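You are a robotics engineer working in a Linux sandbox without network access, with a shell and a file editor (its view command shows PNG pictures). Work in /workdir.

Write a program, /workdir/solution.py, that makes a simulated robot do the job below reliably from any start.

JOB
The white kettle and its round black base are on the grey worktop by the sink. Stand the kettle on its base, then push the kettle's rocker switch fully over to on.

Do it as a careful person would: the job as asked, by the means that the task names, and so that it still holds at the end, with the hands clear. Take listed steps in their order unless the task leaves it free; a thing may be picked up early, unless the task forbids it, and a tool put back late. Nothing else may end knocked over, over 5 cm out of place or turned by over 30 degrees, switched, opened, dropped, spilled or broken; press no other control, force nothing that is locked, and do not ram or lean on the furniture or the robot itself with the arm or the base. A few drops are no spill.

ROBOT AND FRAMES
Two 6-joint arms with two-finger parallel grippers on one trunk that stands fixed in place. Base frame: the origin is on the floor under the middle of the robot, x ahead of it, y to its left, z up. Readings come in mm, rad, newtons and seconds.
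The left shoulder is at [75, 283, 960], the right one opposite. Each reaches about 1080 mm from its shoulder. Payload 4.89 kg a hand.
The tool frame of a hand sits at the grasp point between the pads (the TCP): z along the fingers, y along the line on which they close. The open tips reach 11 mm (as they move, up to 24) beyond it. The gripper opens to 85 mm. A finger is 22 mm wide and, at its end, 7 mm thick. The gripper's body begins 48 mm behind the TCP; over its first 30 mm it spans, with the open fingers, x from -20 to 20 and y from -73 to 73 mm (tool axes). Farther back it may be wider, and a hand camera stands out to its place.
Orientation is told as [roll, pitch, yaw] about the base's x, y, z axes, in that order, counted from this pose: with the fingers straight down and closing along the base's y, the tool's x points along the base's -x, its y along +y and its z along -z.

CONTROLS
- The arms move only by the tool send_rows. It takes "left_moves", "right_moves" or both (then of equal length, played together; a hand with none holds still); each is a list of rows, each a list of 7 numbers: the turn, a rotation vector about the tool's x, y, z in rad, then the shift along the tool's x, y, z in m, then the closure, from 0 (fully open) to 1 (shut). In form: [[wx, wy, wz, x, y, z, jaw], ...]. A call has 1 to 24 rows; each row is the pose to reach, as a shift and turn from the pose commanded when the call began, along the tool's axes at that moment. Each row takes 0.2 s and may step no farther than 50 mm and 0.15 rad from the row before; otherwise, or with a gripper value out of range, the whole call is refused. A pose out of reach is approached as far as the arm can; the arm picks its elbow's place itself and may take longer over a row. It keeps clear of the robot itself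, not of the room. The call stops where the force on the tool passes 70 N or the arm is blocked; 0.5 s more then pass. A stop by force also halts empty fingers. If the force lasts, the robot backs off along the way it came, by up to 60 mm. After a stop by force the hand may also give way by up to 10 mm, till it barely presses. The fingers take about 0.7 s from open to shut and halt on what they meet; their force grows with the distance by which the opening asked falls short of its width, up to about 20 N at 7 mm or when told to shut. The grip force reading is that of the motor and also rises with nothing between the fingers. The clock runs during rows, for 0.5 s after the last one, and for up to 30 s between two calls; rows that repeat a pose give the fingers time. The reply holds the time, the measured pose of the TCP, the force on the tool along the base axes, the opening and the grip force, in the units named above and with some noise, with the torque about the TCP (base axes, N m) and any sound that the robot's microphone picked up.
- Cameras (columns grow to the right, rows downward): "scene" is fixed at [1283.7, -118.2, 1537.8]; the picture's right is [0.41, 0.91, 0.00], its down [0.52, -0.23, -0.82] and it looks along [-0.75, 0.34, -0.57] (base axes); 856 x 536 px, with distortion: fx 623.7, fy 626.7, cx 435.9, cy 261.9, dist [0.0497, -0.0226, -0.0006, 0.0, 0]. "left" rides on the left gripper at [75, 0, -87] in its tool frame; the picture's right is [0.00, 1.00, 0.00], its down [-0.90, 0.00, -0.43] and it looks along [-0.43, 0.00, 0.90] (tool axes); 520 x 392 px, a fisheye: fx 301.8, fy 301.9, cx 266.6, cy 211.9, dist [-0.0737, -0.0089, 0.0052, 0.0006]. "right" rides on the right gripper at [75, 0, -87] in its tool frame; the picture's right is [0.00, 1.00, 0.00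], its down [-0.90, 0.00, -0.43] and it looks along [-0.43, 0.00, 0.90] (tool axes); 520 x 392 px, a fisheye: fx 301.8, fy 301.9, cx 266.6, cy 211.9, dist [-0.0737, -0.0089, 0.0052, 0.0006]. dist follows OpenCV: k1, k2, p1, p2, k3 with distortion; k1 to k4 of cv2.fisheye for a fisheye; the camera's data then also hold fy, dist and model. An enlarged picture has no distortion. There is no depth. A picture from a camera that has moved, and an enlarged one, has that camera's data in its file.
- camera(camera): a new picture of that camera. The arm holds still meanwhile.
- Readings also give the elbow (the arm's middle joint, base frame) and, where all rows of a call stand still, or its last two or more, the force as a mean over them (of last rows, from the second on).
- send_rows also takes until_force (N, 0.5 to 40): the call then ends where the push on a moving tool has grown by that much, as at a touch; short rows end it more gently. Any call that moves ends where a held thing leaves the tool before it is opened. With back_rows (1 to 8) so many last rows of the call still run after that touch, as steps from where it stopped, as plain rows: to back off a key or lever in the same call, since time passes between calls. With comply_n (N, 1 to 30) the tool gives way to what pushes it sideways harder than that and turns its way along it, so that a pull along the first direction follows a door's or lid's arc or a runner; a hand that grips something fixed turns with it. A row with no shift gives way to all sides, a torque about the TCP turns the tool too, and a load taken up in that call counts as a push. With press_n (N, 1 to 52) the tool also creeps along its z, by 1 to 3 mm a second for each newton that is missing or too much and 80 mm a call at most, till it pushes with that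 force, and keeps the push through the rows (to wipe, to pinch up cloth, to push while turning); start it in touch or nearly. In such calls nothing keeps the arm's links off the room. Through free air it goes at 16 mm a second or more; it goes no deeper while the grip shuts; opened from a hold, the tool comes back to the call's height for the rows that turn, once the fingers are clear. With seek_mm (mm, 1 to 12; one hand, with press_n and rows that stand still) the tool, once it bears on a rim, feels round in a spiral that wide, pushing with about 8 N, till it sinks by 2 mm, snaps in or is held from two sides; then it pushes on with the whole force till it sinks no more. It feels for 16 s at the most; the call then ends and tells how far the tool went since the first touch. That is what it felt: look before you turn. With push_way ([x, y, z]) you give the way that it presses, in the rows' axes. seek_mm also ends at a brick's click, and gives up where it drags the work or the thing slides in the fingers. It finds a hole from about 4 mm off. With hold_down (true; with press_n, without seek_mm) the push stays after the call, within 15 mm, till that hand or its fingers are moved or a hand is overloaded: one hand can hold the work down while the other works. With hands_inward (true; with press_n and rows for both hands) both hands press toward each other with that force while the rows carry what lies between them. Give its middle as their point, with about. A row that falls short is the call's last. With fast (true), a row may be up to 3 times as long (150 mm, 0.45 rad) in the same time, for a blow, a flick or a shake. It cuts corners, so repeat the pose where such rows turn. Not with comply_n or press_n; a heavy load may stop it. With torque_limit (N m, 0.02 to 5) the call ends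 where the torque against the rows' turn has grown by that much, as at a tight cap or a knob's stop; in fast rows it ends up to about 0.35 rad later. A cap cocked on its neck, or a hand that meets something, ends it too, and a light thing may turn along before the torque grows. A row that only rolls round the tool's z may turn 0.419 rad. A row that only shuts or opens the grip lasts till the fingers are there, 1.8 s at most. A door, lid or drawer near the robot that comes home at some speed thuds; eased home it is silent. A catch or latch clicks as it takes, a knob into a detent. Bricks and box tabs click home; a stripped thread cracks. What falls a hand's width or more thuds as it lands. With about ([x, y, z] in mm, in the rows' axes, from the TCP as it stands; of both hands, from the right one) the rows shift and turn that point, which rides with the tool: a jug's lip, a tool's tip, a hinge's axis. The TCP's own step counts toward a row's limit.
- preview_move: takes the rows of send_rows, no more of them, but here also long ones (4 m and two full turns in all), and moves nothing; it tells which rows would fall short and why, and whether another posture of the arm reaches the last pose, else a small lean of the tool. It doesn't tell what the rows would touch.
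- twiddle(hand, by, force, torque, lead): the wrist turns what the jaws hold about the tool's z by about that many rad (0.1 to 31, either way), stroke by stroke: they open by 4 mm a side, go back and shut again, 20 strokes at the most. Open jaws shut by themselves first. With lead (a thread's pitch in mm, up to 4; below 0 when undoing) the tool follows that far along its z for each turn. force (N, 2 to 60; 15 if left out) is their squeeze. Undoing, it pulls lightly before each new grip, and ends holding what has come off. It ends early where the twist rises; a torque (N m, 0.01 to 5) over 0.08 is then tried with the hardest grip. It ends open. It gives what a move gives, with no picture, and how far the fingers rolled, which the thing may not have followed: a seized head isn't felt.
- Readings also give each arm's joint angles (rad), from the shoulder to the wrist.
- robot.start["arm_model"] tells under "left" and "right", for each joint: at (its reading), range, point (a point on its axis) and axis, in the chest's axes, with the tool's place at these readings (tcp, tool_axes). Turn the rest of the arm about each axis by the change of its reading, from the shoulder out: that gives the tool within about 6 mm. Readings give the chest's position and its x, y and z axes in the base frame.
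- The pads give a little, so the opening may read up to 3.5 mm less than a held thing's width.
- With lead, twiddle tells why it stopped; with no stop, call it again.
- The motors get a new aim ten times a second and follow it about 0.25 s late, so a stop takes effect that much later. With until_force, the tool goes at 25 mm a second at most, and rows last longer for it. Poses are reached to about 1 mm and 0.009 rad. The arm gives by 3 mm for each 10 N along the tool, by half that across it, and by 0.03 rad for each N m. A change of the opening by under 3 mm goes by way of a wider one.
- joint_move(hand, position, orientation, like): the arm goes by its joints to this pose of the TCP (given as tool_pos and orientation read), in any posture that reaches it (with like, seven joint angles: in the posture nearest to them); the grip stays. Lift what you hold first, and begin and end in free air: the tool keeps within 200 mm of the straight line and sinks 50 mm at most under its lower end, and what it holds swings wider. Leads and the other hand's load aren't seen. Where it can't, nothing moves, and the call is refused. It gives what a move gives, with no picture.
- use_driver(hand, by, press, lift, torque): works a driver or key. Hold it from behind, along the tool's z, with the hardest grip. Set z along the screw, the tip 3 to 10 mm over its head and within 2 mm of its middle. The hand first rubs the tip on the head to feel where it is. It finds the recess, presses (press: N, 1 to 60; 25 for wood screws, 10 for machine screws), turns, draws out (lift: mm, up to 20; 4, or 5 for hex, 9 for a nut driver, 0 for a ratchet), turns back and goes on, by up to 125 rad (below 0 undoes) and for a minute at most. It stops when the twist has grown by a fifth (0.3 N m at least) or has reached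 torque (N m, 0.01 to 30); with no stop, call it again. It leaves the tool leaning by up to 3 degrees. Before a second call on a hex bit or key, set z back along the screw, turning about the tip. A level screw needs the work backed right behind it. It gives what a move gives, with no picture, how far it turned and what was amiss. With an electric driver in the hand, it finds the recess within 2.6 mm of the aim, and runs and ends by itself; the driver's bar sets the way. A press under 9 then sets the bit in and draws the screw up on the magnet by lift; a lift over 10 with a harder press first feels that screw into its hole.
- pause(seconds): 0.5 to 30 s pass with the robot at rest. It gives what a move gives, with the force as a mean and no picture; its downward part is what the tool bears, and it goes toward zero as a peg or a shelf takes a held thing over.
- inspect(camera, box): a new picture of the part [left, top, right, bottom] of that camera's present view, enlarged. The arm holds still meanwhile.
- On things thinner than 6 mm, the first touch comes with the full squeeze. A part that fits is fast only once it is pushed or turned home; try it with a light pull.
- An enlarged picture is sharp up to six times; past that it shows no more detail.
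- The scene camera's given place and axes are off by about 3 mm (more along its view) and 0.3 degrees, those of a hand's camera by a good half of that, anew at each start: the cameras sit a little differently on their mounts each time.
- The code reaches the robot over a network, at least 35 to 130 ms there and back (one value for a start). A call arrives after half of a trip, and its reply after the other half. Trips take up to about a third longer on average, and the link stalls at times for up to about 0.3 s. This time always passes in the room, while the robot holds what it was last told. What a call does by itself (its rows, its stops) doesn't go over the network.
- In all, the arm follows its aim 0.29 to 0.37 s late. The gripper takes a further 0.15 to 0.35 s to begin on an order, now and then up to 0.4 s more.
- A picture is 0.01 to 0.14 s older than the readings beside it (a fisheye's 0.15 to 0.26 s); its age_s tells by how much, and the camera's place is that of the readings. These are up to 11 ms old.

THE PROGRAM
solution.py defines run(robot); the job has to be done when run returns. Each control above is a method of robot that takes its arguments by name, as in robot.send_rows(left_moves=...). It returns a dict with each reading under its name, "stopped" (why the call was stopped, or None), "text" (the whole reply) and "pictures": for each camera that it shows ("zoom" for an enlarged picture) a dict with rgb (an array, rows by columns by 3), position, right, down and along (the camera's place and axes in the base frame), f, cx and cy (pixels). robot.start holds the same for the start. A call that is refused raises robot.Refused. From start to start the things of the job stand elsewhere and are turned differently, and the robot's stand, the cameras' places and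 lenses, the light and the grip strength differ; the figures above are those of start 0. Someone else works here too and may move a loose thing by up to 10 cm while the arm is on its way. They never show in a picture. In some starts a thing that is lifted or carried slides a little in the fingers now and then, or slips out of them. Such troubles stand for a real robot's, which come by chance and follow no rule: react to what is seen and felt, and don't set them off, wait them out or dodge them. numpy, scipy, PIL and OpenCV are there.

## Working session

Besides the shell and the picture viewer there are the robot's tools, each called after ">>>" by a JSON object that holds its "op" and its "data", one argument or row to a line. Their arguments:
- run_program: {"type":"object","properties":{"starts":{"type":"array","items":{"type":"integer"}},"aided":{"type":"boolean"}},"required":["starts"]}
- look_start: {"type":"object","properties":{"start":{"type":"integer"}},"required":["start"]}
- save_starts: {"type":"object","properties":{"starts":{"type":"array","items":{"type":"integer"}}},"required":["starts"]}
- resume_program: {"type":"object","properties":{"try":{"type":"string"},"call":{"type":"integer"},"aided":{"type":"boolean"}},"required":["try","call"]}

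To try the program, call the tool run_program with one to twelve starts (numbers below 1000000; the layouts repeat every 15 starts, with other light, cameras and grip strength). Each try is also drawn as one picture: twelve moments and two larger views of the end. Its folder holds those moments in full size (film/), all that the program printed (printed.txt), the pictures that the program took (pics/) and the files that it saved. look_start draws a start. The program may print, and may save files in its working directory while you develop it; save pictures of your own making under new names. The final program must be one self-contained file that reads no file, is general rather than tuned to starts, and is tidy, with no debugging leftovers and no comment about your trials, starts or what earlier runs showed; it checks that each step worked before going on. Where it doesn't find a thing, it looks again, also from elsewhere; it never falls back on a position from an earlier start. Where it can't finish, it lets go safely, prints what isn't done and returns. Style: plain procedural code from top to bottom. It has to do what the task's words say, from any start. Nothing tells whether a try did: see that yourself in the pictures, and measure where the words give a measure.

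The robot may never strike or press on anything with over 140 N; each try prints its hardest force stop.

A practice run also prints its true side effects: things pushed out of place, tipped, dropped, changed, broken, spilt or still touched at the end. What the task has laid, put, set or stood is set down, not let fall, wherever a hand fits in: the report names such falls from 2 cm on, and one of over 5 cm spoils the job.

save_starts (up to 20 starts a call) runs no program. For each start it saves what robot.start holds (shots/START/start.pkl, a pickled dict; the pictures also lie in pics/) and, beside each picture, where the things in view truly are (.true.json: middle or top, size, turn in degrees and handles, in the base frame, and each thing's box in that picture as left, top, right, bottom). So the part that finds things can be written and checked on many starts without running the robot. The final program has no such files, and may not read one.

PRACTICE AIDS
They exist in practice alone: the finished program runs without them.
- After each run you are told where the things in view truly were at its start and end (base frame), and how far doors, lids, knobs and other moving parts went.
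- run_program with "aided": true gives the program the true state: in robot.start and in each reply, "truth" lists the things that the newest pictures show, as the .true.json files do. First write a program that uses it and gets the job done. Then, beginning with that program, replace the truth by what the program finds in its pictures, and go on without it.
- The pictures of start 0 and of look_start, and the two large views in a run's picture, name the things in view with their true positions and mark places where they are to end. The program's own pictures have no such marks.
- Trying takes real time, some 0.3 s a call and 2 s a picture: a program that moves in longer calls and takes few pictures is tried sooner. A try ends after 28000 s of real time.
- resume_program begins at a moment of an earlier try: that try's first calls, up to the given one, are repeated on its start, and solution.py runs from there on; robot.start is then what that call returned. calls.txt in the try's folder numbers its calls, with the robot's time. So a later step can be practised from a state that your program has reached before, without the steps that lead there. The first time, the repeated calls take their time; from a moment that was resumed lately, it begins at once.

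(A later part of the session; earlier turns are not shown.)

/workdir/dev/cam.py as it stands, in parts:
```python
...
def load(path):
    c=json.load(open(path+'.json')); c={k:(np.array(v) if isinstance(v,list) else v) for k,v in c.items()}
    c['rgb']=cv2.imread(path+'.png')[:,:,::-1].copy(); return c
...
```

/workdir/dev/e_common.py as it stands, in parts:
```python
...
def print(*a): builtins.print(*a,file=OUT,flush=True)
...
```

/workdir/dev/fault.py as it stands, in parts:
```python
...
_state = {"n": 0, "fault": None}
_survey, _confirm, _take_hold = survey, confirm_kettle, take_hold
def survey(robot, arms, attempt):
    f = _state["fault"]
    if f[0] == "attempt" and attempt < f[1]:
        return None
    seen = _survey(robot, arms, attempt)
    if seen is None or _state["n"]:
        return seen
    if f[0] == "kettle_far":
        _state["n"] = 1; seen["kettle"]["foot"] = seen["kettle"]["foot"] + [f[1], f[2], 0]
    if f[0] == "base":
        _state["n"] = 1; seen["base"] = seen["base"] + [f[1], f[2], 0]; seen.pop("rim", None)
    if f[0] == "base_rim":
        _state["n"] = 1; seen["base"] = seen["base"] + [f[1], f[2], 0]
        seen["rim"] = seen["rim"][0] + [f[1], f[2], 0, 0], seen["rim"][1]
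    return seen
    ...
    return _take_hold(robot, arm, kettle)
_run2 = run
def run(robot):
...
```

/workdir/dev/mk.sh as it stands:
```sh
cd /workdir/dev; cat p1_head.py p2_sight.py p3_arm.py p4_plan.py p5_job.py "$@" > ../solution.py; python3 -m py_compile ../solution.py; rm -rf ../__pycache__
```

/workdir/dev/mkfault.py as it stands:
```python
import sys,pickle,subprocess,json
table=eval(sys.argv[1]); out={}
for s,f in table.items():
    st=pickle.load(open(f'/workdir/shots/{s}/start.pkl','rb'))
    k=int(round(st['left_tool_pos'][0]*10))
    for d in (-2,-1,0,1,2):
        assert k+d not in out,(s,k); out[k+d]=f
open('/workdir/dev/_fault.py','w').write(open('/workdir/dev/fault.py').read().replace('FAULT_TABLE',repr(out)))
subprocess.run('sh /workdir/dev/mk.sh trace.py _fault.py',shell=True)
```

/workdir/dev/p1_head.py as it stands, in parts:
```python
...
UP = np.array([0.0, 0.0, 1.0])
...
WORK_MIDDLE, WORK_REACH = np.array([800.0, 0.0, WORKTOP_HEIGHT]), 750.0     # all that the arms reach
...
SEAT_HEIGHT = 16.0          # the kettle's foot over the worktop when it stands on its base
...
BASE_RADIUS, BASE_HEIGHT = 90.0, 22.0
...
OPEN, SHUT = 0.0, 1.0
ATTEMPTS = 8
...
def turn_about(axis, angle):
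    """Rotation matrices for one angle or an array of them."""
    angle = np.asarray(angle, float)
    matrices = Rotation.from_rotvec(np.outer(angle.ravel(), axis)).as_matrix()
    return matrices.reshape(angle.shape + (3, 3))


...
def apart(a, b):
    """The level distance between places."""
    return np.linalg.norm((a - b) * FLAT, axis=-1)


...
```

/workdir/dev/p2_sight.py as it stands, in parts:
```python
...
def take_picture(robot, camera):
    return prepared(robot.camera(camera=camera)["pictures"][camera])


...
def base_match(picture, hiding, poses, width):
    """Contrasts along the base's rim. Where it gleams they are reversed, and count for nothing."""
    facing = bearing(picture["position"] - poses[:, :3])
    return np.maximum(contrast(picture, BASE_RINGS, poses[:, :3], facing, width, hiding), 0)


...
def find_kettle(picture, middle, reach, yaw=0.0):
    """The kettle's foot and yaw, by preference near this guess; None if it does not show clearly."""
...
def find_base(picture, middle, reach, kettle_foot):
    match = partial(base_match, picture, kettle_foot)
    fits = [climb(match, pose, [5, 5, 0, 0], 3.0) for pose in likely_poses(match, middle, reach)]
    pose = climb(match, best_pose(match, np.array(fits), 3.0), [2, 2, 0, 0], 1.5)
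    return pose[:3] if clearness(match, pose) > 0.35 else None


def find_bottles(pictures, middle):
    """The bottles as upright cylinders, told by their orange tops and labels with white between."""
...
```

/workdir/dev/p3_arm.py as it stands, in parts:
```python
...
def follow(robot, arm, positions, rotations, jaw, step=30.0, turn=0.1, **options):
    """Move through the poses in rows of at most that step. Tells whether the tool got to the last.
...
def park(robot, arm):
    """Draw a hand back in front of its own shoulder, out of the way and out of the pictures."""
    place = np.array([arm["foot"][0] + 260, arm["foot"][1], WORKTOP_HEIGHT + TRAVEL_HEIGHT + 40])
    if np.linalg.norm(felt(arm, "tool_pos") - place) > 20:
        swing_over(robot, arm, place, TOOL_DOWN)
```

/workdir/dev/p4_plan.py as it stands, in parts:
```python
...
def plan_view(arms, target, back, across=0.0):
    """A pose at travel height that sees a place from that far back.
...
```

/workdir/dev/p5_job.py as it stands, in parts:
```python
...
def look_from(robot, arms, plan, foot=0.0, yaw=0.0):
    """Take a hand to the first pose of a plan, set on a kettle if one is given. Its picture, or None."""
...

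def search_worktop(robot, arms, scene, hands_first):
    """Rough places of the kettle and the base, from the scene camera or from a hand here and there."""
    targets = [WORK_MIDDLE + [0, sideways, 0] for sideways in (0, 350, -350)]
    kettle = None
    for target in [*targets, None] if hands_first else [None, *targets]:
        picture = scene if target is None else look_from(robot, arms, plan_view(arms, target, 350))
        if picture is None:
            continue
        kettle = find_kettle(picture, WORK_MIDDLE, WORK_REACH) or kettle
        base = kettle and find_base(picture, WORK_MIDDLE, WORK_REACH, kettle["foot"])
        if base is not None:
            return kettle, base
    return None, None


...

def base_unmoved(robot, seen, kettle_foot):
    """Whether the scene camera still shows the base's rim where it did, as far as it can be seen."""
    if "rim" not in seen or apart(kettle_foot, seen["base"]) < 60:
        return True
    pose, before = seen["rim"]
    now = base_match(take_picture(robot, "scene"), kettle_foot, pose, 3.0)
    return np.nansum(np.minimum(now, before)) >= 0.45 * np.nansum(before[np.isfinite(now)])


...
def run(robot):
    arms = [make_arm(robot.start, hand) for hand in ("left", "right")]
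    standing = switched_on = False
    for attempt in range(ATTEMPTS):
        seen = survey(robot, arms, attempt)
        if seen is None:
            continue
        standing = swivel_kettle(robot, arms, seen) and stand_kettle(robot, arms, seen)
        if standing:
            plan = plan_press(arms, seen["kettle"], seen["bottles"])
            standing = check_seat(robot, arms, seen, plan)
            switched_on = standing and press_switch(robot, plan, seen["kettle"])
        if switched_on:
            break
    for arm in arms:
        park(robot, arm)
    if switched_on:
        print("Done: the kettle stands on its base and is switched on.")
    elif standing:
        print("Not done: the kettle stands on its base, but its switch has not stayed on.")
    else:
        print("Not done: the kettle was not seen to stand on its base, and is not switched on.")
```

>>> {"op": "run_program", "data": {
  "starts": [30,31,32,33,34,35,36,37]
}}

```text
start 30: the program ran to its end; ended at 184 s after 82 calls; force stops 0; side effects: none; picture: runs/028_start30/film.png
truly, at the start (base frame, mm): kettle middle [727.0, 179.0, 1008.0], turned 127.0 degrees; kettle base top [940.0, 259.0, 927.0], turned -135.0 degrees; kettle switch middle [789.0, 256.0, 932.0], turned to -0.0 degrees (shut 0.0, open 14.0); dish soap pump middle [655.0, 533.0, 1101.0], slid to -0.0 (shut 0.0, open 12.0); dish soap bottle middle [663.0, 536.0, 996.0], turned -20.0 degrees; kettle lid middle [743.0, 156.0, 1109.0], turned to -0.0 degrees (shut 0.0, open 82.0); sponge middle [778.0, 637.0, 926.0]
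truly, at the end (base frame, mm): kettle middle [932.0, 231.0, 1024.0], turned -103.0 degrees; kettle switch middle [834.0, 229.0, 939.0], turned to 14.0 degrees (shut 0.0, open 14.0); dish soap pump middle [655.0, 533.0, 1101.0], slid to -0.0 (shut 0.0, open 12.0)
truly, parts that move: kettle switch turns from 0 (shut) to 14 (open) degrees: -0 at the start, -0 to 14 on the way, 14 at the end; dish soap pump slides from 0 (shut) to 12 (open) mm: -0 at the start, -0 to -0 on the way, -0 at the end; kettle lid turns from 0 (shut) to 82 (open) degrees: -0 at the start, -0 to -0 on the way, -0 at the end; spray bottle trigger turns from 0 (shut) to 20 (open) degrees: -0 at the start, -0 to -0 on the way, -0 at the end
fault ('kettle_far', 70, -60)
Done: the kettle stands on its base and is switched on.

start 31: the program ran to its end; ended at 210 s after 84 calls; force stops 0; side effects: none; picture: runs/028_start31/film.png
truly, at the start (base frame, mm): kettle middle [632.0, 317.0, 1008.0], turned 153.0 degrees; kettle base top [1033.0, 243.0, 927.0], turned 0.0 degrees; kettle switch middle [655.0, 414.0, 932.0], turned to -0.0 degrees (shut 0.0, open 14.0); dish soap pump middle [655.0, 533.0, 1101.0], slid to -0.0 (shut 0.0, open 12.0); kettle lid middle [657.0, 304.0, 1109.0], turned to -0.0 degrees (shut 0.0, open 82.0); dish soap bottle middle [663.0, 536.0, 996.0], turned -20.0 degrees
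truly, at the end (base frame, mm): kettle middle [1028.0, 211.0, 1024.0], turned -97.0 degrees; kettle switch middle [931.0, 199.0, 939.0], turned to 14.0 degrees (shut 0.0, open 14.0); dish soap pump middle [655.0, 533.0, 1101.0], slid to -0.0 (shut 0.0, open 12.0)
truly, parts that move: kettle switch turns from 0 (shut) to 14 (open) degrees: -0 at the start, -0 to 14 on the way, 14 at the end; dish soap pump slides from 0 (shut) to 12 (open) mm: -0 at the start, -0 to -0 on the way, -0 at the end; kettle lid turns from 0 (shut) to 82 (open) degrees: -0 at the start, -0 to -0 on the way, -0 at the end; spray bottle trigger turns from 0 (shut) to 20 (open) degrees: -0 at the start, -0 to -0 on the way, -0 at the end
fault ('kettle_near', -50, 30)
Done: the kettle stands on its base and is switched on.

start 32: the program ran to its end; ended at 294 s after 123 calls; force stops 0; side effects: none; picture: runs/028_start32/film.png
truly, at the start (base frame, mm): kettle middle [708.0, 175.0, 1008.0], turned 119.0 degrees; kettle base top [940.0, 259.0, 927.0], turned -135.0 degrees; kettle switch middle [780.0, 244.0, 932.0], turned to -0.0 degrees (shut 0.0, open 14.0); kettle lid middle [721.0, 151.0, 1109.0], turned to -0.0 degrees (shut 0.0, open 82.0); dish soap pump middle [655.0, 533.0, 1101.0], slid to -0.0 (shut 0.0, open 12.0)
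truly, at the end (base frame, mm): kettle middle [937.0, 228.0, 1024.0], turned -93.0 degrees; kettle switch middle [840.0, 210.0, 939.0], turned to 14.0 degrees (shut 0.0, open 14.0); dish soap pump middle [655.0, 533.0, 1101.0], slid to -0.0 (shut 0.0, open 12.0)
truly, parts that move: kettle switch turns from 0 (shut) to 14 (open) degrees: -0 at the start, -0 to 14 on the way, 14 at the end; kettle lid turns from 0 (shut) to 82 (open) degrees: -0 at the start, -0 to -0 on the way, -0 at the end; dish soap pump slides from 0 (shut) to 12 (open) mm: -0 at the start, -0 to -0 on the way, -0 at the end; spray bottle trigger turns from 0 (shut) to 20 (open) degrees: -0 at the start, -0 to -0 on the way, -0 at the end
fault ('base', 25, 10)
Done: the kettle stands on its base and is switched on.

start 33: the program ran to its end; ended at 228 s after 99 calls; force stops 0; side effects: none; picture: runs/028_start33/film.png
truly, at the start (base frame, mm): kettle middle [629.0, 315.0, 1008.0], turned 136.0 degrees; kettle base top [917.0, 264.0, 927.0], turned 139.0 degrees; kettle switch middle [678.0, 401.0, 932.0], turned to -0.0 degrees (shut 0.0, open 14.0); kettle lid middle [648.0, 295.0, 1109.0], turned to -0.0 degrees (shut 0.0, open 82.0); dish soap pump middle [655.0, 533.0, 1101.0], slid to -0.0 (shut 0.0, open 12.0); dish soap bottle middle [663.0, 536.0, 996.0], turned -20.0 degrees
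truly, at the end (base frame, mm): kettle middle [907.0, 234.0, 1024.0], turned -105.0 degrees; kettle switch middle [808.0, 236.0, 939.0], turned to 14.0 degrees (shut 0.0, open 14.0); dish soap pump middle [655.0, 533.0, 1101.0], slid to -0.0 (shut 0.0, open 12.0)
truly, parts that move: kettle switch turns from 0 (shut) to 14 (open) degrees: -0 at the start, -0 to 14 on the way, 14 at the end; kettle lid turns from 0 (shut) to 82 (open) degrees: -0 at the start, -0 to -0 on the way, -0 at the end; dish soap pump slides from 0 (shut) to 12 (open) mm: -0 at the start, -0 to -0 on the way, -0 at the end; spray bottle trigger turns from 0 (shut) to 20 (open) degrees: -0 at the start, -0 to -0 on the way, -0 at the end
fault ('base_rim', -40, -50)
Done: the kettle stands on its base and is switched on.

start 34: the program ran to its end; ended at 169 s after 76 calls; force stops 0; side effects: none; picture: runs/028_start34/film.png
truly, at the start (base frame, mm): kettle middle [761.0, 206.0, 1008.0], turned -62.0 degrees; kettle base top [940.0, 330.0, 927.0], turned -135.0 degrees; kettle switch middle [687.0, 139.0, 932.0], turned to -0.0 degrees (shut 0.0, open 14.0); kettle lid middle [748.0, 231.0, 1109.0], turned to -0.0 degrees (shut 0.0, open 82.0); dish soap pump middle [655.0, 604.0, 1101.0], slid to -0.0 (shut 0.0, open 12.0); dish soap bottle middle [663.0, 607.0, 996.0], turned -20.0 degrees
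truly, at the end (base frame, mm): kettle middle [936.0, 296.0, 1024.0], turned -101.0 degrees; kettle switch middle [837.0, 291.0, 939.0], turned to 14.0 degrees (shut 0.0, open 14.0); dish soap pump middle [655.0, 604.0, 1101.0], slid to -0.0 (shut 0.0, open 12.0)
truly, parts that move: kettle switch turns from 0 (shut) to 14 (open) degrees: -0 at the start, -0 to 14 on the way, 14 at the end; kettle lid turns from 0 (shut) to 82 (open) degrees: -0 at the start, -0 to -0 on the way, -0 at the end; dish soap pump slides from 0 (shut) to 12 (open) mm: -0 at the start, -0 to -0 on the way, -0 at the end; spray bottle trigger turns from 0 (shut) to 20 (open) degrees: -0 at the start, -0 to -0 on the way, -0 at the end
fault ('attempt', 2)
Done: the kettle stands on its base and is switched on.

start 35: the program ran to its end; ended at 208 s after 85 calls; force stops 0; side effects: none; picture: runs/028_start35/film.png
truly, at the start (base frame, mm): kettle middle [701.0, 247.0, 1008.0], turned 45.0 degrees; kettle base top [945.0, 289.0, 927.0], turned 136.0 degrees; kettle switch middle [786.0, 195.0, 932.0], turned to -0.0 degrees (shut 0.0, open 14.0); kettle lid middle [681.0, 228.0, 1109.0], turned to -0.0 degrees (shut 0.0, open 82.0); dish soap pump middle [620.0, 568.0, 1101.0], slid to -0.0 (shut 0.0, open 12.0); dish soap bottle middle [628.0, 571.0, 996.0], turned -20.0 degrees
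truly, at the end (base frame, mm): kettle middle [940.0, 258.0, 1024.0], turned -96.0 degrees; kettle switch middle [843.0, 245.0, 939.0], turned to 14.0 degrees (shut 0.0, open 14.0); dish soap pump middle [620.0, 568.0, 1101.0], slid to -0.0 (shut 0.0, open 12.0)
truly, parts that move: kettle switch turns from 0 (shut) to 14 (open) degrees: -0 at the start, -0 to 14 on the way, 14 at the end; kettle lid turns from 0 (shut) to 82 (open) degrees: -0 at the start, -0 to -0 on the way, -0 at the end; dish soap pump slides from 0 (shut) to 12 (open) mm: -0 at the start, -0 to -0 on the way, -0 at the end; spray bottle trigger turns from 0 (shut) to 20 (open) degrees: -0 at the start, -0 to -0 on the way, -0 at the end
fault ('kettle_near', 40, -40)
Done: the kettle stands on its base and is switched on.

start 36: the program ran to its end; ended at 469 s after 195 calls; force stops 0; side effects: none; picture: runs/028_start36/film.png
truly, at the start (base frame, mm): kettle middle [715.0, 182.0, 1008.0], turned 45.0 degrees; kettle base top [905.0, 294.0, 927.0], turned -135.0 degrees; kettle switch middle [801.0, 131.0, 932.0], turned to -0.0 degrees (shut 0.0, open 14.0); kettle lid middle [695.0, 163.0, 1109.0], turned to -0.0 degrees (shut 0.0, open 82.0); dish soap pump middle [620.0, 568.0, 1101.0], slid to -0.0 (shut 0.0, open 12.0); dish soap bottle middle [628.0, 571.0, 996.0], turned -20.0 degrees
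truly, at the end (base frame, mm): kettle middle [1066.0, 276.0, 1020.0], turned -107.0 degrees; kettle base top [905.0, 294.0, 927.0], turned -135.0 degrees; kettle switch middle [956.0, 283.0, 962.0], turned to -0.0 degrees (shut 0.0, open 14.0); dish soap pump middle [620.0, 568.0, 1101.0], slid to -0.0 (shut 0.0, open 12.0)
truly, parts that move: kettle switch turns from 0 (shut) to 14 (open) degrees: -0 at the start, -0 to -0 on the way, -0 at the end; kettle lid turns from 0 (shut) to 82 (open) degrees: -0 at the start, -0 to -0 on the way, -0 at the end; dish soap pump slides from 0 (shut) to 12 (open) mm: -0 at the start, -0 to -0 on the way, -0 at the end; spray bottle trigger turns from 0 (shut) to 20 (open) degrees: -0 at the start, -0 to -0 on the way, -0 at the end
fault ('base', -45, -20)
Not done: the kettle was not seen to stand on its base, and is not switched on.

start 37: the program ran to its end; ended at 159 s after 66 calls; force stops 0; side effects: none; picture: runs/028_start37/film.png
truly, at the start (base frame, mm): kettle middle [756.0, 144.0, 1008.0], turned -26.0 degrees; kettle base top [976.0, 223.0, 927.0], turned -135.0 degrees; kettle switch middle [735.0, 47.0, 932.0], turned to -0.0 degrees (shut 0.0, open 14.0); kettle lid middle [731.0, 157.0, 1109.0], turned to -0.0 degrees (shut 0.0, open 82.0); dish soap pump middle [690.0, 498.0, 1101.0], slid to -0.0 (shut 0.0, open 12.0); dish soap bottle middle [699.0, 501.0, 996.0], turned -20.0 degrees
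truly, at the end (base frame, mm): kettle middle [971.0, 193.0, 1024.0], turned -104.0 degrees; kettle switch middle [872.0, 194.0, 939.0], turned to 14.0 degrees (shut 0.0, open 14.0); dish soap pump middle [690.0, 498.0, 1101.0], slid to -0.0 (shut 0.0, open 12.0)
truly, parts that move: kettle switch turns from 0 (shut) to 14 (open) degrees: -0 at the start, -0 to 14 on the way, 14 at the end; kettle lid turns from 0 (shut) to 82 (open) degrees: -0 at the start, -0 to -0 on the way, -0 at the end; dish soap pump slides from 0 (shut) to 12 (open) mm: -0 at the start, -0 to -0 on the way, -0 at the end; spray bottle trigger turns from 0 (shut) to 20 (open) degrees: -0 at the start, -0 to -0 on the way, -0 at the end
fault ('attempt', 3)
Done: the kettle stands on its base and is switched on.
```

View /workdir/runs/028_start36/film.png

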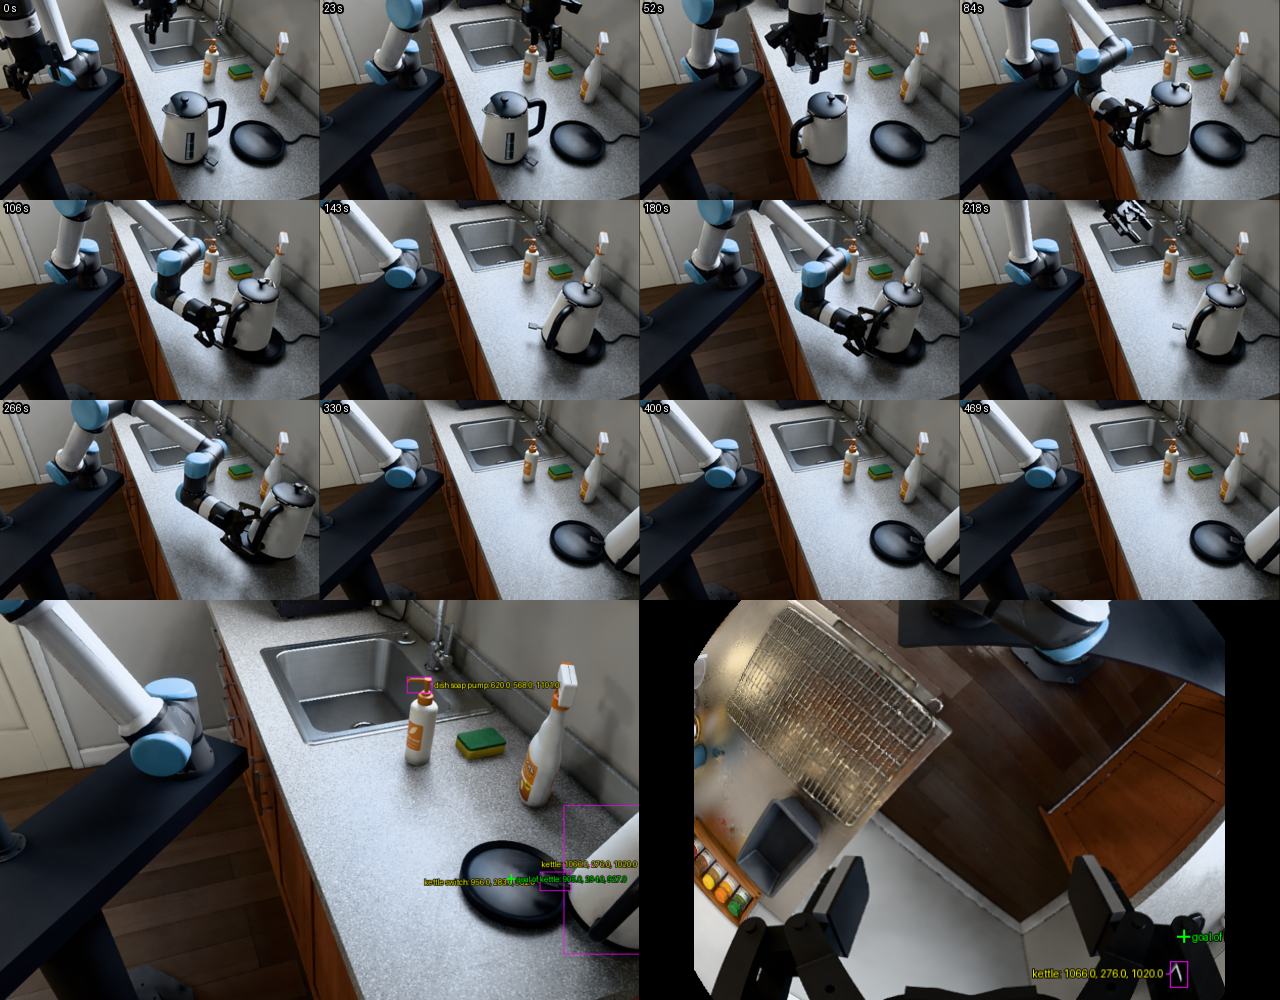

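```bash
cd /workdir && grep -v take_picture runs/028_start36/notes.txt | cut -c1-230 | sed 's/stopped in row.*the tool got at/STOP at/' | sed -n '8,110p' | grep -v -e handle_offset -e find_bottles
```

```text
plan_swivel {merit=-77.3 arm=left turn=200.}  
find_kettle {foot=[691.8 159.9 910. ] yaw=45.} [6. 4.6 7.9] 
set_jaw None 23.6 
set_jaw None 85.0 
find_kettle {foot=[694.5 156.5 910. ] yaw=-116.} [3.8 2.4 5.6] 
swivel_kettle True  
find_kettle {foot=[695.3 158.3 910. ] yaw=-115.7} [6.2 4.5 8.3] 
foot_in_hand [696.7 157.4 908.2]  
take_hold True  
weight_held 13.6  
foot_in_hand [698.9 162.  945. ]  
base_unmoved True  
weight_held 13.8  
foot_in_hand [754.5 201.3 944.1]  
base_unmoved True  
weight_held 13.4  
foot_in_hand [807.8 240.3 944.9]  
base_unmoved True  
weight_held 13.9  
foot_in_hand [863.2 280.8 945.1]  
base_unmoved True  
carry_over True  
hanging_yaw -1.8 -104.6 
weight_held 13.9  
weight_held -1.2  
find_kettle {foot=[868.2 279.7 926. ] yaw=-106.9} [3.6 2.3 5.2] 
stand_kettle True  
plan_press {merit=-1.3 arm=left}  
find_kettle {foot=[871.6 281.2 926. ] yaw=-104.1} [7. 6.9 7.1] 
find_base [891.1 285.9 910. ] 4.1 
check_seat False  
find_kettle {foot=[872.5 298.4 910. ] yaw=-103.3} [3.4 2.1 5.3] 
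find_base [910.8 293.1 910. ] 5.5 
find_kettle {foot=[870.2 281.9 926. ] yaw=-104.2} [5.2 4.4 6.2] 
find_base [1043.7  313.4  910. ] 5.3 
find_base None  
survey {kettle={foot=[870.2 281.9 926. ] yaw=-104.2} base=[1043.7  313.4  910. ] bottles=[[[625.7 574.4 910. ] 45. 205.] [[877.7 574.4 910. ] 70. 280.]]}  (5.5s)
plan_swivel {merit=-inf}  
swivel_kettle True  
find_kettle {foot=[884.  283.2 926. ] yaw=-100.5} [3.9 2.6 5.4] 
foot_in_hand [876.3 289.8 933.7]  
take_hold True  
weight_held 13.4  
foot_in_hand None  
weight_held 13.3  
carry_over False  
weight_held 13.  
weight_held -0.7  
stand_kettle False  
find_kettle {foot=[894.6 284.  910. ] yaw=-110.7} [3.5 3. 4.1] 
find_base [1214.8  353.   910. ] 3.9 
survey None  (3.7s)
find_kettle {foot=[895.6 303.8 910. ] yaw=-115.9} [3.4 2.1 5.3] 
find_base [910.6 293.3 910. ] 5.2 
find_kettle {foot=[882.8 281.7 926. ] yaw=-109.5} [4.9 4.5 5.4] 
find_base [1067.5  315.6  910. ] 3.6 
find_base None  
survey {kettle={foot=[882.8 281.7 926. ] yaw=-109.5} base=[1067.5  315.6  910. ] bottles=[[[628.5 576.6 910. ] 45. 205.] [[880.5 569.6 910. ] 70. 280.]]}  (5.6s)
plan_swivel {merit=-358. arm=left turn=-20.}  
swivel_kettle True  
find_kettle {foot=[883.2 281.  926. ] yaw=-111.2} [4.4 2.9 6.1] 
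foot_in_hand [886.1 280.3 932.8]  
take_hold True  
weight_held 13.  
foot_in_hand [891.8 281.4 955.2]  
base_unmoved True  
weight_held 13.4  
foot_in_hand [950.8 294.6 954.3]  
base_unmoved True  
weight_held 13.1  
foot_in_hand [1011.5  305.1  955.2]  
base_unmoved True  
weight_held 12.7  
foot_in_hand [1074.4  318.7  954.9]  
base_unmoved True  
carry_over True  
hanging_yaw -1.8 -105.4 
weight_held 13.6  
weight_held 5.1  
weight_held -0.5  
find_kettle {foot=[1071.8  309.   926. ] yaw=-107.2} [4. 2.4 6.1] 
stand_kettle True  
plan_press {merit=-5. arm=left}  
find_kettle {foot=[1068.   309.1  926. ] yaw=-107.2} [5.7 5. 6.1] 
find_base None  
check_seat False  
find_kettle {foot=[1076.7  320.3  910. ] yaw=-106.7} [3.5 3.6 3.4] 
find_base [910.6 293.9 910. ] 5.6 
find_kettle {foot=[1075.   309.6  910. ] yaw=-106.7} [4. 3.7 4.4] 
```

```bash
cd /workdir && ls runs/027_start1013/film runs/027_start1013 | tr '\n' ' '; echo; python3 -c "
import json;d=json.load(open('shots/36/pics/000_scene.true.json'))
print(json.dumps(d)[:1500])"; cat dev/ev.py | head -30; grep -v take_picture runs/028_start32/notes.txt | cut -c1-200 | sed 's/stopped in row.*the tool got at/STOP at/' | grep -v -e handle_offset -e find_bottles -e weight_held -e base_unmoved | sed -n '18,50p'
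```

```text
runs/027_start1013: calls.txt film film.png log.pkl notes.txt pics printed.txt solution.py  runs/027_start1013/film: 00_0s.png 01_6s.png 02_24s.png 03_48s.png 04_70s.png 05_77s.png 06_82s.png 07_88s.png 08_98s.png 09_123s.png 10_147s.png 11_159s.png 
{"time_s": 0.0, "things": [{"name": "kettle", "centre": [715.0, 182.0, 1008.0], "size": [219.0, 156.0, 196.0], "yaw": 45.0, "tilt": 0, "foot_top_z": [910.0, 1106.0], "handles": [[781.0, 249.0, 1023.0]], "box": [433, 264, 607, 446]}, {"name": "kettle base", "top": [905.0, 294.0, 927.0], "size": [20.0, 20.0], "yaw": -135.0}, {"name": "kettle switch", "centre": [801.0, 131.0, 932.0], "handles": [[805.0, 130.0, 936.0]], "moves": "turns", "axis": [0.26, 0.97, 0.0], "pivot": [763.0, 141.0, 932.0], "now": -0.0, "shut_open": [0.0, 14.0], "box": [543, 415, 585, 447]}, {"name": "kettle lid", "centre": [695.0, 163.0, 1109.0], "handles": [[684.0, 151.0, 1132.0]], "moves": "turns", "axis": [-0.71, 0.7, 0.0], "pivot": [736.0, 204.0, 1109.0], "now": -0.0, "shut_open": [0.0, 82.0], "box": [455, 245, 563, 317]}, {"name": "dish soap pump", "centre": [620.0, 568.0, 1101.0], "moves": "slides", "axis": [0.0, 0.0, -1.0], "now": -0.0, "shut_open": [0.0, 12.0], "box": [545, 103, 578, 124]}, {"name": "dish soap bottle", "centre": [628.0, 571.0, 996.0], "size": [58.0, 58.0, 171.0], "yaw": -20.0, "tilt": 0, "foot_top_z": [910.0, 1081.0], "box": [542, 120, 587, 222]}]}
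import pickle,json,glob,time,sys,numpy as np
for f in ('p1_head','p2_sight'): exec(open(f'/workdir/dev/{f}.py').read())
def kt(T):
    k=T['kettle']; a=np.radians(k['yaw']); C=np.array(k['centre'],float)-31.5*np.array([np.cos(a),np.sin(a),0]); C[2]=k['foot_top_z'][0]
    return C,a
def bt(T):
    b=T['kettle base']; B=np.array(b.get('top',b.get('centre')),float); B[2]=910; return B
def scenes(rng=range(75)):
    for i in rng:
        f=glob.glob(f'/workdir/shots/{i}/**/*scene*.true.json',recursive=True)[0]
        T=json.load(open(f)); T=T['things'] if isinstance(T,dict) else T
        yield dict(name=f'shot{i}',tag='scene',pic=pickle.load(open(f'/workdir/shots/{i}/start.pkl','rb'))['pictures']['scene'],truth={t['name']:t for t in T})
def logs(tags,pattern='01[78]_*'):
    for d in sorted(glob.glob('/workdir/runs/'+pattern)):
        for n,l in enumerate(pickle.load(open(d+'/log.pkl','rb'))):
            if l['tag'] in tags and not ('018_start19' in d and 4<n<14): l['name']=d.split('/')[-1]+f':{n}'; yield l
def overlay(pic,C,a,B=None,s=2):
    im=cv2.resize(np.ascontiguousarray(pic['rgb']),None,fx=s,fy=s,interpolation=cv2.INTER_CUBIC); im=(255*(im/255.)**.7).astype(np.uint8)
    def draw(line,place,yaw,col,hid=None):
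        t=turn_about(UP,yaw).T; P=place+line[:,:3]@t; o=unit(np.cross(line[:,3:6]@t,pic['position']-P)); e=P+line[:,6:]*o
        if hid is not None: e=e[~behind_kettle(pic,e,hid)]
        for v,u in project(pic,e).T: cv2.circle(im,(int((u+.5)*s),int((v+.5)*s)),1,col,-1)
    f=bearing(pic['position']-C)
    draw(KETTLE_RINGS,C,f,(255,0,0))
    draw(KETTLE_PARTS,C,a,(0,255,0),C)
    if B is not None:
        draw(BASE_RINGS,B,bearing(pic['position']-B),(0,200,255),C)
    return im

np.set_printoptions(precision=2,suppress=True,linewidth=200)
foot_in_hand [885.4 228.1 947.1]  
foot_in_hand [966.7 269.4 947.9]  
carry_over True  
hanging_yaw -1.8 -102.9 
find_kettle {foot=[963.7 268.2 926. ] yaw=-98.4} [3.9 2.8 5.2] 
stand_kettle True  
plan_press {merit=-2.7 arm=left}  
find_kettle {foot=[966.  266.3 926. ] yaw=-101.1} [4.9 5.3 4.5] 
find_base [939.2 257.7 910. ] 7.5 
check_seat False  
find_kettle {foot=[945.1 276.3 910. ] yaw=-100.} [3.7 2.9 4.8] 
find_base None  
find_kettle {foot=[983.  265.9 910. ] yaw=-97.7} [4.2 4. 4.4] 
find_base None  
find_kettle {foot=[990.3 254.8 910. ] yaw=-103.7} [4.2 3.5 5.1] 
find_base None  
find_kettle None  
find_base [939.  251.1 910. ] 4.4 
find_kettle {foot=[962.5 267.7 926. ] yaw=-100.9} [5.7 4.9 6.6] 
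find_base [938.8 258.6 910. ] 6.5 
find_base [913.4 247.2 910. ] 5. 
survey {kettle={foot=[962.5 267.7 926. ] yaw=-100.9} base=[938.8 258.6 910. ] bottles=[[[660.8 533.6 910. ] 45. 205.] [[912.8 540.6 910. ] 70. 280.]]}  (17.4s)
plan_swivel {merit=-inf}  
swivel_kettle True  
find_kettle {foot=[963.1 268.1 926. ] yaw=-100.1} [4.4 3.2 5.8] 
foot_in_hand [962.9 272.4 929.1]  
take_hold True  
foot_in_hand [961.1 271.6 946.4]  
foot_in_hand [956.4 269.6 945.1]  
foot_in_hand [950.9 268.4 948.9]  
foot_in_hand [942.2 265.6 948.4]  
carry_over True  
hanging_yaw -1.6 -90.6 
```

```bash
cd /workdir && python3 - <<'EOF'
p='dev/p5_job.py'; s=open(p).read()
a=s.index('def search_worktop'); b=s.index('def base_unmoved')
s=s[:a]+'''def covers(kettle, base):
    return kettle is not None and base is not None and apart(kettle["foot"], base) < BASE_RADIUS + 60


def search_worktop(robot, arms, scene, last_base, hands_first):
    """Rough places of the kettle and the base, from the scene camera or from a hand here and there."""
    targets = [WORK_MIDDLE + [0, sideways, 0] for sideways in (0, 350, -350)]
    kettle = None
    for target in [*targets, None] if hands_first else [None, *targets]:
        picture = scene if target is None else look_from(robot, arms, plan_view(arms, target, 350))
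        if picture is None:
            continue
        kettle = find_kettle(picture, WORK_MIDDLE, WORK_REACH) or kettle
        if covers(kettle, last_base):
            return kettle, last_base
        base = kettle and find_base(picture, WORK_MIDDLE, WORK_REACH, kettle["foot"])
        if base is not None:
            return kettle, base
    return None, None


def survey(robot, arms, last_base, attempt):
    """Find the kettle, the base and the bottles, in each attempt from another side; else None.

    A base that the kettle now covers counts as moved only if two cameras agree on its new place.
    """
    for arm in arms:
        park(robot, arm)
    scene = take_picture(robot, "scene")
    rough, rough_base = search_worktop(robot, arms, scene, last_base, hands_first=attempt % 3 == 2)
    if rough is None:
        return None
    if covers(rough, rough_base):
        rough["foot"] = rough["foot"] + SEAT_HEIGHT * UP
    across = (0.0, 0.4, 0.2, 0.7)[attempt % 4]
    kettle_view = look_from(robot, arms, plan_view(arms, rough["foot"], 280, across))
    base_view = look_from(robot, arms, plan_view(arms, rough_base, 200, across))
    if kettle_view is None or base_view is None:
        return None
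    kettle = find_kettle(kettle_view, rough["foot"], 130, rough["yaw"]) or rough
    base = find_base(base_view, rough_base, 110, kettle["foot"])
    in_scene = None if base is None else find_base(scene, base, 24, rough["foot"])
    if covers(kettle, last_base) and (in_scene is None or apart(in_scene, base) > 12):
        base, in_scene = last_base, None
    if base is None:
        return None
    bottles = find_bottles([scene, kettle_view, base_view], base)
    seen = {"kettle": kettle, "base": base, "bottles": bottles}
    if in_scene is not None and attempt < 2:    # later, an arm that hides the rim must not stall the job
        pose = np.append(in_scene, 0)[None]
        seen["rim"] = pose, base_match(scene, rough["foot"], pose, 3.0)
    return seen


'''+s[b:]
s=s.replace('''    standing = switched_on = False
    for attempt in range(ATTEMPTS):
        seen = survey(robot, arms, attempt)
        if seen is None:
            continue
''','''    base, standing, switched_on = None, False, False
    for attempt in range(ATTEMPTS):
        seen = survey(robot, arms, base, attempt)
        if seen is None:
            continue
        base = seen["base"]
''')
open(p,'w').write(s)
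p='dev/fault.py'; s=open(p).read()
s=s.replace('def survey(robot, arms, attempt):','def survey(robot, arms, last_base, attempt):').replace('_survey(robot, arms, attempt)','_survey(robot, arms, last_base, attempt)')
s=s.replace('_run2 = run','''_stand, _unmoved = stand_kettle, base_unmoved
def stand_kettle(robot, arms, seen):
    f = _state["fault"]; _state["arms"] = arms
    if f[0] == "miss" and not _state["n"]:
        _state["n"] = 1; true = seen["base"]; seen["base"] = true + [f[1], f[2], 0]
        r = _stand(robot, arms, seen); seen["base"] = true
        return r
    return _stand(robot, arms, seen)
def base_unmoved(robot, seen, foot):
    f = _state["fault"]
    if f[0] == "slip":
        _state["legs"] = _state.get("legs", 0) + 1
        if _state["legs"] == f[1]:
            arm = min(_state["arms"], key=lambda a: a["aim"][0][2]); p, r = arm["aim"]
            follow(robot, arm, [p], [r @ turn_about(UP, np.radians(-f[2]))], OPEN, turn=0.14)
            follow(robot, arm, [p], [r], OPEN, turn=0.14)
    return _unmoved(robot, seen, foot)
_run2 = run''')
open(p,'w').write(s)
EOF
python3 dev/mkfault.py '{36:("base",-45,-20),38:("miss",10,0),39:("miss",-20,30),40:("miss",30,-35),41:("slip",2,10),42:("slip",3,18),43:("miss",-4,-14)}'
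```

```text
(no output)
```

>>> {"op": "run_program", "data": {
  "starts": [36,38,39,40,41,42,43]
}}

```text
start 36: the program ran to its end; ended at 611 s after 270 calls; force stops 0; side effects: none; picture: runs/029_start36/film.png
truly, at the start (base frame, mm): kettle middle [715.0, 182.0, 1008.0], turned 45.0 degrees; kettle base top [905.0, 294.0, 927.0], turned -135.0 degrees; kettle switch middle [801.0, 131.0, 932.0], turned to -0.0 degrees (shut 0.0, open 14.0); kettle lid middle [695.0, 163.0, 1109.0], turned to -0.0 degrees (shut 0.0, open 82.0); dish soap pump middle [620.0, 568.0, 1101.0], slid to -0.0 (shut 0.0, open 12.0); dish soap bottle middle [628.0, 571.0, 996.0], turned -20.0 degrees
truly, at the end (base frame, mm): kettle middle [843.0, 256.0, 1031.0], turned -112.0 degrees; kettle switch middle [745.0, 271.0, 955.0], turned to 0.0 degrees (shut 0.0, open 14.0); dish soap pump middle [620.0, 568.0, 1101.0], slid to -0.0 (shut 0.0, open 12.0)
truly, parts that move: kettle switch turns from 0 (shut) to 14 (open) degrees: -0 at the start, -0 to -0 on the way, 0 at the end; kettle lid turns from 0 (shut) to 82 (open) degrees: -0 at the start, -0 to -0 on the way, -0 at the end; dish soap pump slides from 0 (shut) to 12 (open) mm: -0 at the start, -0 to -0 on the way, -0 at the end; spray bottle trigger turns from 0 (shut) to 20 (open) degrees: -0 at the start, -0 to -0 on the way, -0 at the end
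fault ('base', -45, -20)
Not done: the kettle was not seen to stand on its base, and is not switched on.

start 38: the program ran to its end; ended at 457 s after 197 calls; force stops 0; side effects: none; picture: runs/029_start38/film.png
truly, at the start (base frame, mm): kettle middle [771.0, 319.0, 1008.0], turned -134.0 degrees; kettle base top [989.0, 140.0, 927.0], turned -152.0 degrees; kettle switch middle [686.0, 369.0, 932.0], turned to -0.0 degrees (shut 0.0, open 14.0); dish soap pump middle [690.0, 498.0, 1101.0], slid to -0.0 (shut 0.0, open 12.0); dish soap bottle middle [699.0, 501.0, 996.0], turned -20.0 degrees; tap spout middle [531.0, 883.0, 1182.0], turned to 0.0 degrees (shut 0.0, open 60.0); kettle lid middle [791.0, 338.0, 1109.0], turned to -0.0 degrees (shut 0.0, open 82.0)
truly, at the end (base frame, mm): kettle middle [996.0, 113.0, 1027.0], turned -105.0 degrees; kettle switch middle [901.0, 115.0, 946.0], turned to 0.0 degrees (shut 0.0, open 14.0); dish soap pump middle [690.0, 498.0, 1101.0], slid to -0.0 (shut 0.0, open 12.0)
truly, parts that move: kettle switch turns from 0 (shut) to 14 (open) degrees: -0 at the start, -0 to -0 on the way, 0 at the end; dish soap pump slides from 0 (shut) to 12 (open) mm: -0 at the start, -0 to -0 on the way, -0 at the end; tap spout turns from 0 (shut) to 60 (open) degrees: 0 at the start, 0 to 0 on the way, 0 at the end; kettle lid turns from 0 (shut) to 82 (open) degrees: -0 at the start, -0 to -0 on the way, -0 at the end; spray bottle trigger turns from 0 (shut) to 20 (open) degrees: -0 at the start, -0 to -0 on the way, -0 at the end
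fault ('miss', 10, 0)
Not done: the kettle was not seen to stand on its base, and is not switched on.

start 39: the program ran to its end; ended at 254 s after 120 calls; force stops 0; side effects: none; picture: runs/029_start39/film.png
truly, at the start (base frame, mm): kettle middle [725.0, -259.0, 1008.0], turned -155.0 degrees; kettle base top [792.0, -545.0, 927.0], turned -125.0 degrees; kettle switch middle [663.0, -182.0, 932.0], turned to -0.0 degrees (shut 0.0, open 14.0); kettle lid middle [751.0, -247.0, 1109.0], turned to -0.0 degrees (shut 0.0, open 82.0)
truly, at the end (base frame, mm): kettle middle [771.0, -571.0, 1024.0], turned -132.0 degrees; kettle base top [792.0, -545.0, 927.0], turned -125.0 degrees; kettle switch middle [685.0, -524.0, 939.0], turned to 14.0 degrees (shut 0.0, open 14.0)
truly, parts that move: kettle switch turns from 0 (shut) to 14 (open) degrees: -0 at the start, -0 to 14 on the way, 14 at the end; kettle lid turns from 0 (shut) to 82 (open) degrees: -0 at the start, -0 to -0 on the way, -0 at the end; dish soap pump slides from 0 (shut) to 12 (open) mm: -0 at the start, -0 to -0 on the way, -0 at the end; spray bottle trigger turns from 0 (shut) to 20 (open) degrees: -0 at the start, -0 to -0 on the way, -0 at the end
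fault ('miss', -20, 30)
Done: the kettle stands on its base and is switched on.

start 40: the program ran to its end; ended at 442 s after 173 calls; force stops 0; side effects: none; picture: runs/029_start40/film.png
truly, at the start (base frame, mm): kettle middle [696.0, 327.0, 1008.0], turned 133.0 degrees; kettle base top [940.0, 259.0, 927.0], turned -135.0 degrees; kettle switch middle [750.0, 410.0, 932.0], turned to -0.0 degrees (shut 0.0, open 14.0); dish soap pump middle [655.0, 533.0, 1101.0], slid to -0.0 (shut 0.0, open 12.0); kettle lid middle [714.0, 306.0, 1109.0], turned to -0.0 degrees (shut 0.0, open 82.0); dish soap bottle middle [663.0, 536.0, 996.0], turned -20.0 degrees
truly, at the end (base frame, mm): kettle middle [954.0, 200.0, 1031.0], turned -108.0 degrees; dish soap pump middle [655.0, 533.0, 1101.0], slid to -0.0 (shut 0.0, open 12.0)
truly, parts that move: kettle switch turns from 0 (shut) to 14 (open) degrees: -0 at the start, -0 to -0 on the way, 0 at the end; dish soap pump slides from 0 (shut) to 12 (open) mm: -0 at the start, -0 to -0 on the way, -0 at the end; kettle lid turns from 0 (shut) to 82 (open) degrees: -0 at the start, -0 to -0 on the way, -0 at the end; spray bottle trigger turns from 0 (shut) to 20 (open) degrees: -0 at the start, -0 to -0 on the way, -0 at the end
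fault ('miss', 30, -35)
Not done: the kettle was not seen to stand on its base, and is not switched on.

start 41: the program ran to its end; ended at 161 s after 71 calls; force stops 0; side effects: none; picture: runs/029_start41/film.png
truly, at the start (base frame, mm): kettle middle [632.0, 306.0, 1008.0], turned 145.0 degrees; kettle base top [940.0, 330.0, 927.0], turned -135.0 degrees; kettle switch middle [668.0, 399.0, 932.0], turned to -0.0 degrees (shut 0.0, open 14.0); dish soap pump middle [655.0, 604.0, 1101.0], slid to -0.0 (shut 0.0, open 12.0); kettle lid middle [655.0, 289.0, 1109.0], turned to -0.0 degrees (shut 0.0, open 82.0); dish soap bottle middle [663.0, 607.0, 996.0], turned -20.0 degrees
truly, at the end (base frame, mm): kettle middle [933.0, 300.0, 1024.0], turned -104.0 degrees; kettle switch middle [835.0, 300.0, 939.0], turned to 14.0 degrees (shut 0.0, open 14.0); dish soap pump middle [655.0, 604.0, 1101.0], slid to -0.0 (shut 0.0, open 12.0)
truly, parts that move: kettle switch turns from 0 (shut) to 14 (open) degrees: -0 at the start, -0 to 14 on the way, 14 at the end; dish soap pump slides from 0 (shut) to 12 (open) mm: -0 at the start, -0 to -0 on the way, -0 at the end; kettle lid turns from 0 (shut) to 82 (open) degrees: -0 at the start, -0 to -0 on the way, -0 at the end; spray bottle trigger turns from 0 (shut) to 20 (open) degrees: -0 at the start, -0 to -0 on the way, -0 at the end
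fault ('slip', 2, 10)
Done: the kettle stands on its base and is switched on.

start 42: the program ran to its end; ended at 371 s after 162 calls; force stops 0; side effects: none; picture: runs/029_start42/film.png
truly, at the start (base frame, mm): kettle middle [686.0, 252.0, 1008.0], turned -158.0 degrees; kettle base top [976.0, 224.0, 927.0], turned -135.0 degrees; kettle switch middle [628.0, 333.0, 932.0], turned to -0.0 degrees (shut 0.0, open 14.0); dish soap pump middle [690.0, 498.0, 1101.0], slid to -0.0 (shut 0.0, open 12.0); kettle lid middle [712.0, 262.0, 1109.0], turned to -0.0 degrees (shut 0.0, open 82.0); dish soap bottle middle [699.0, 501.0, 996.0], turned -20.0 degrees; tap spout middle [531.0, 883.0, 1182.0], turned to 0.0 degrees (shut 0.0, open 60.0)
truly, at the end (base frame, mm): kettle middle [854.0, 197.0, 1024.0], turned -89.0 degrees; kettle base top [976.0, 224.0, 927.0], turned -135.0 degrees; kettle switch middle [787.0, 179.0, 920.0], turned to -0.0 degrees (shut 0.0, open 14.0); dish soap pump middle [690.0, 498.0, 1101.0], slid to -0.0 (shut 0.0, open 12.0)
truly, parts that move: kettle switch turns from 0 (shut) to 14 (open) degrees: -0 at the start, -0 to -0 on the way, -0 at the end; dish soap pump slides from 0 (shut) to 12 (open) mm: -0 at the start, -0 to -0 on the way, -0 at the end; kettle lid turns from 0 (shut) to 82 (open) degrees: -0 at the start, -0 to -0 on the way, -0 at the end; tap spout turns from 0 (shut) to 60 (open) degrees: 0 at the start, 0 to 0 on the way, 0 at the end; spray bottle trigger turns from 0 (shut) to 20 (open) degrees: -0 at the start, -0 to -0 on the way, -0 at the end
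fault ('slip', 3, 18)
Not done: the kettle was not seen to stand on its base, and is not switched on.

start 43: the program ran to its end; ended at 176 s after 78 calls; force stops 0; side effects: none; picture: runs/029_start43/film.png
truly, at the start (base frame, mm): kettle middle [736.0, 97.0, 1008.0], turned -50.0 degrees; kettle base top [976.0, 224.0, 927.0], turned -135.0 degrees; kettle switch middle [678.0, 16.0, 932.0], turned to -0.0 degrees (shut 0.0, open 14.0); kettle lid middle [719.0, 119.0, 1109.0], turned to -0.0 degrees (shut 0.0, open 82.0); dish soap pump middle [690.0, 498.0, 1101.0], slid to -0.0 (shut 0.0, open 12.0)
truly, at the end (base frame, mm): kettle middle [964.0, 188.0, 1024.0], turned -108.0 degrees; kettle switch middle [865.0, 195.0, 938.0], turned to 14.0 degrees (shut 0.0, open 14.0); dish soap pump middle [690.0, 498.0, 1101.0], slid to -0.0 (shut 0.0, open 12.0)
truly, parts that move: kettle switch turns from 0 (shut) to 14 (open) degrees: -0 at the start, -0 to 14 on the way, 14 at the end; kettle lid turns from 0 (shut) to 82 (open) degrees: -0 at the start, -0 to -0 on the way, -0 at the end; dish soap pump slides from 0 (shut) to 12 (open) mm: -0 at the start, -0 to -0 on the way, -0 at the end; spray bottle trigger turns from 0 (shut) to 20 (open) degrees: -0 at the start, -0 to -0 on the way, -0 at the end
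fault ('miss', -4, -14)
Done: the kettle stands on its base and is switched on.
```

```bash
cd /workdir && cat > dev/n.sh <<'EOF'
grep -v -e take_picture -e handle_offset -e find_bottles -e base_unmoved -e set_jaw -e plan_press /workdir/runs/$1/notes.txt | sed 's/stopped in row.*the tool got at/STOP at/; s/ bottles=.*//' | cut -c1-170 | sed -n "$2p"
EOF
sh dev/n.sh 029_start38 19,75
```

```text
foot_in_hand [932.4 212.7 963.4]  
weight_held 14.3  
foot_in_hand [997.2 146.2 964.8]  
carry_over True  
hanging_yaw -1.7 -99.3 
weight_held 13.2  
weight_held 1.8  
find_kettle {foot=[1003.8  146.6  926. ] yaw=-97.2} [3.6 1.7 5.5] 
stand_kettle True  
find_kettle {foot=[1011.6  148.4  926. ] yaw=-103.4} [4.6 6.1 3.3] 
find_base [990.6 142.3 910. ] 7.3 
check_seat False  
find_kettle None  
find_kettle {foot=[1035.2  148.2  910. ] yaw=-101.7} [3.7 4.2 3.] 
find_kettle {foot=[1007.2  147.2  926. ] yaw=-103.7} [6.1 5.3 7.1] 
find_base [1097.4   30.4  910. ] 4. 
find_base None  
survey {kettle={foot=[1007.2  147.2  926. ] yaw=-103.7} base=[993.2 143.2 910. ]
plan_swivel {merit=-inf}  
swivel_kettle True  
find_kettle {foot=[1017.7  144.5  926. ] yaw=-101.3} [3.5 2.2 5.] 
foot_in_hand None  
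take_hold False  
stand_kettle False  
find_kettle None  
find_kettle {foot=[1039.6  128.9  910. ] yaw=-107.} [3.9 3.2 4.6] 
find_kettle {foot=[1009.   146.7  926. ] yaw=-103.8} [6. 5.2 7.] 
find_base [1097.3   15.9  910. ] 3.8 
find_base None  
survey {kettle={foot=[1009.   146.7  926. ] yaw=-103.8} base=[993.2 143.2 910. ]
plan_swivel {merit=-inf}  
swivel_kettle True  
find_kettle {foot=[1017.2  143.7  926. ] yaw=-101.4} [3.5 2.4 4.9] 
foot_in_hand None  
take_hold False  
stand_kettle False  
find_kettle None  
find_kettle {foot=[1035.9  148.4  910. ] yaw=-101.5} [3.7 4.3 3.] 
find_kettle {foot=[1007.8  147.6  926. ] yaw=-103.7} [6. 4.8 7.3] 
find_base [990.3 141.7 910. ] 5.6 
find_base [993.6 133.6 910. ] 5.9 
survey {kettle={foot=[1007.8  147.6  926. ] yaw=-103.7} base=[990.3 141.7 910. ]
plan_swivel {merit=-inf}  
swivel_kettle True  
find_kettle {foot=[1017.5  144.2  926. ] yaw=-101.3} [3.5 2.2 5.] 
foot_in_hand None  
take_hold False  
stand_kettle False  
find_kettle None  
find_kettle None  
find_kettle {foot=[1039.7  128.9  910. ] yaw=-106.9} [3.8 3.2 4.6] 
find_kettle {foot=[1012.6  143.   926. ] yaw=-105.6} [5.6 4.1 7.5] 
find_base [993.  144.5 910. ] 5.2 
find_base [993.5 133.6 910. ] 5.4 
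survey {kettle={foot=[1012.6  143.   926. ] yaw=-105.6} base=[993.  144.5 910. ]
plan_swivel {merit=-inf}  
swivel_kettle True  
```

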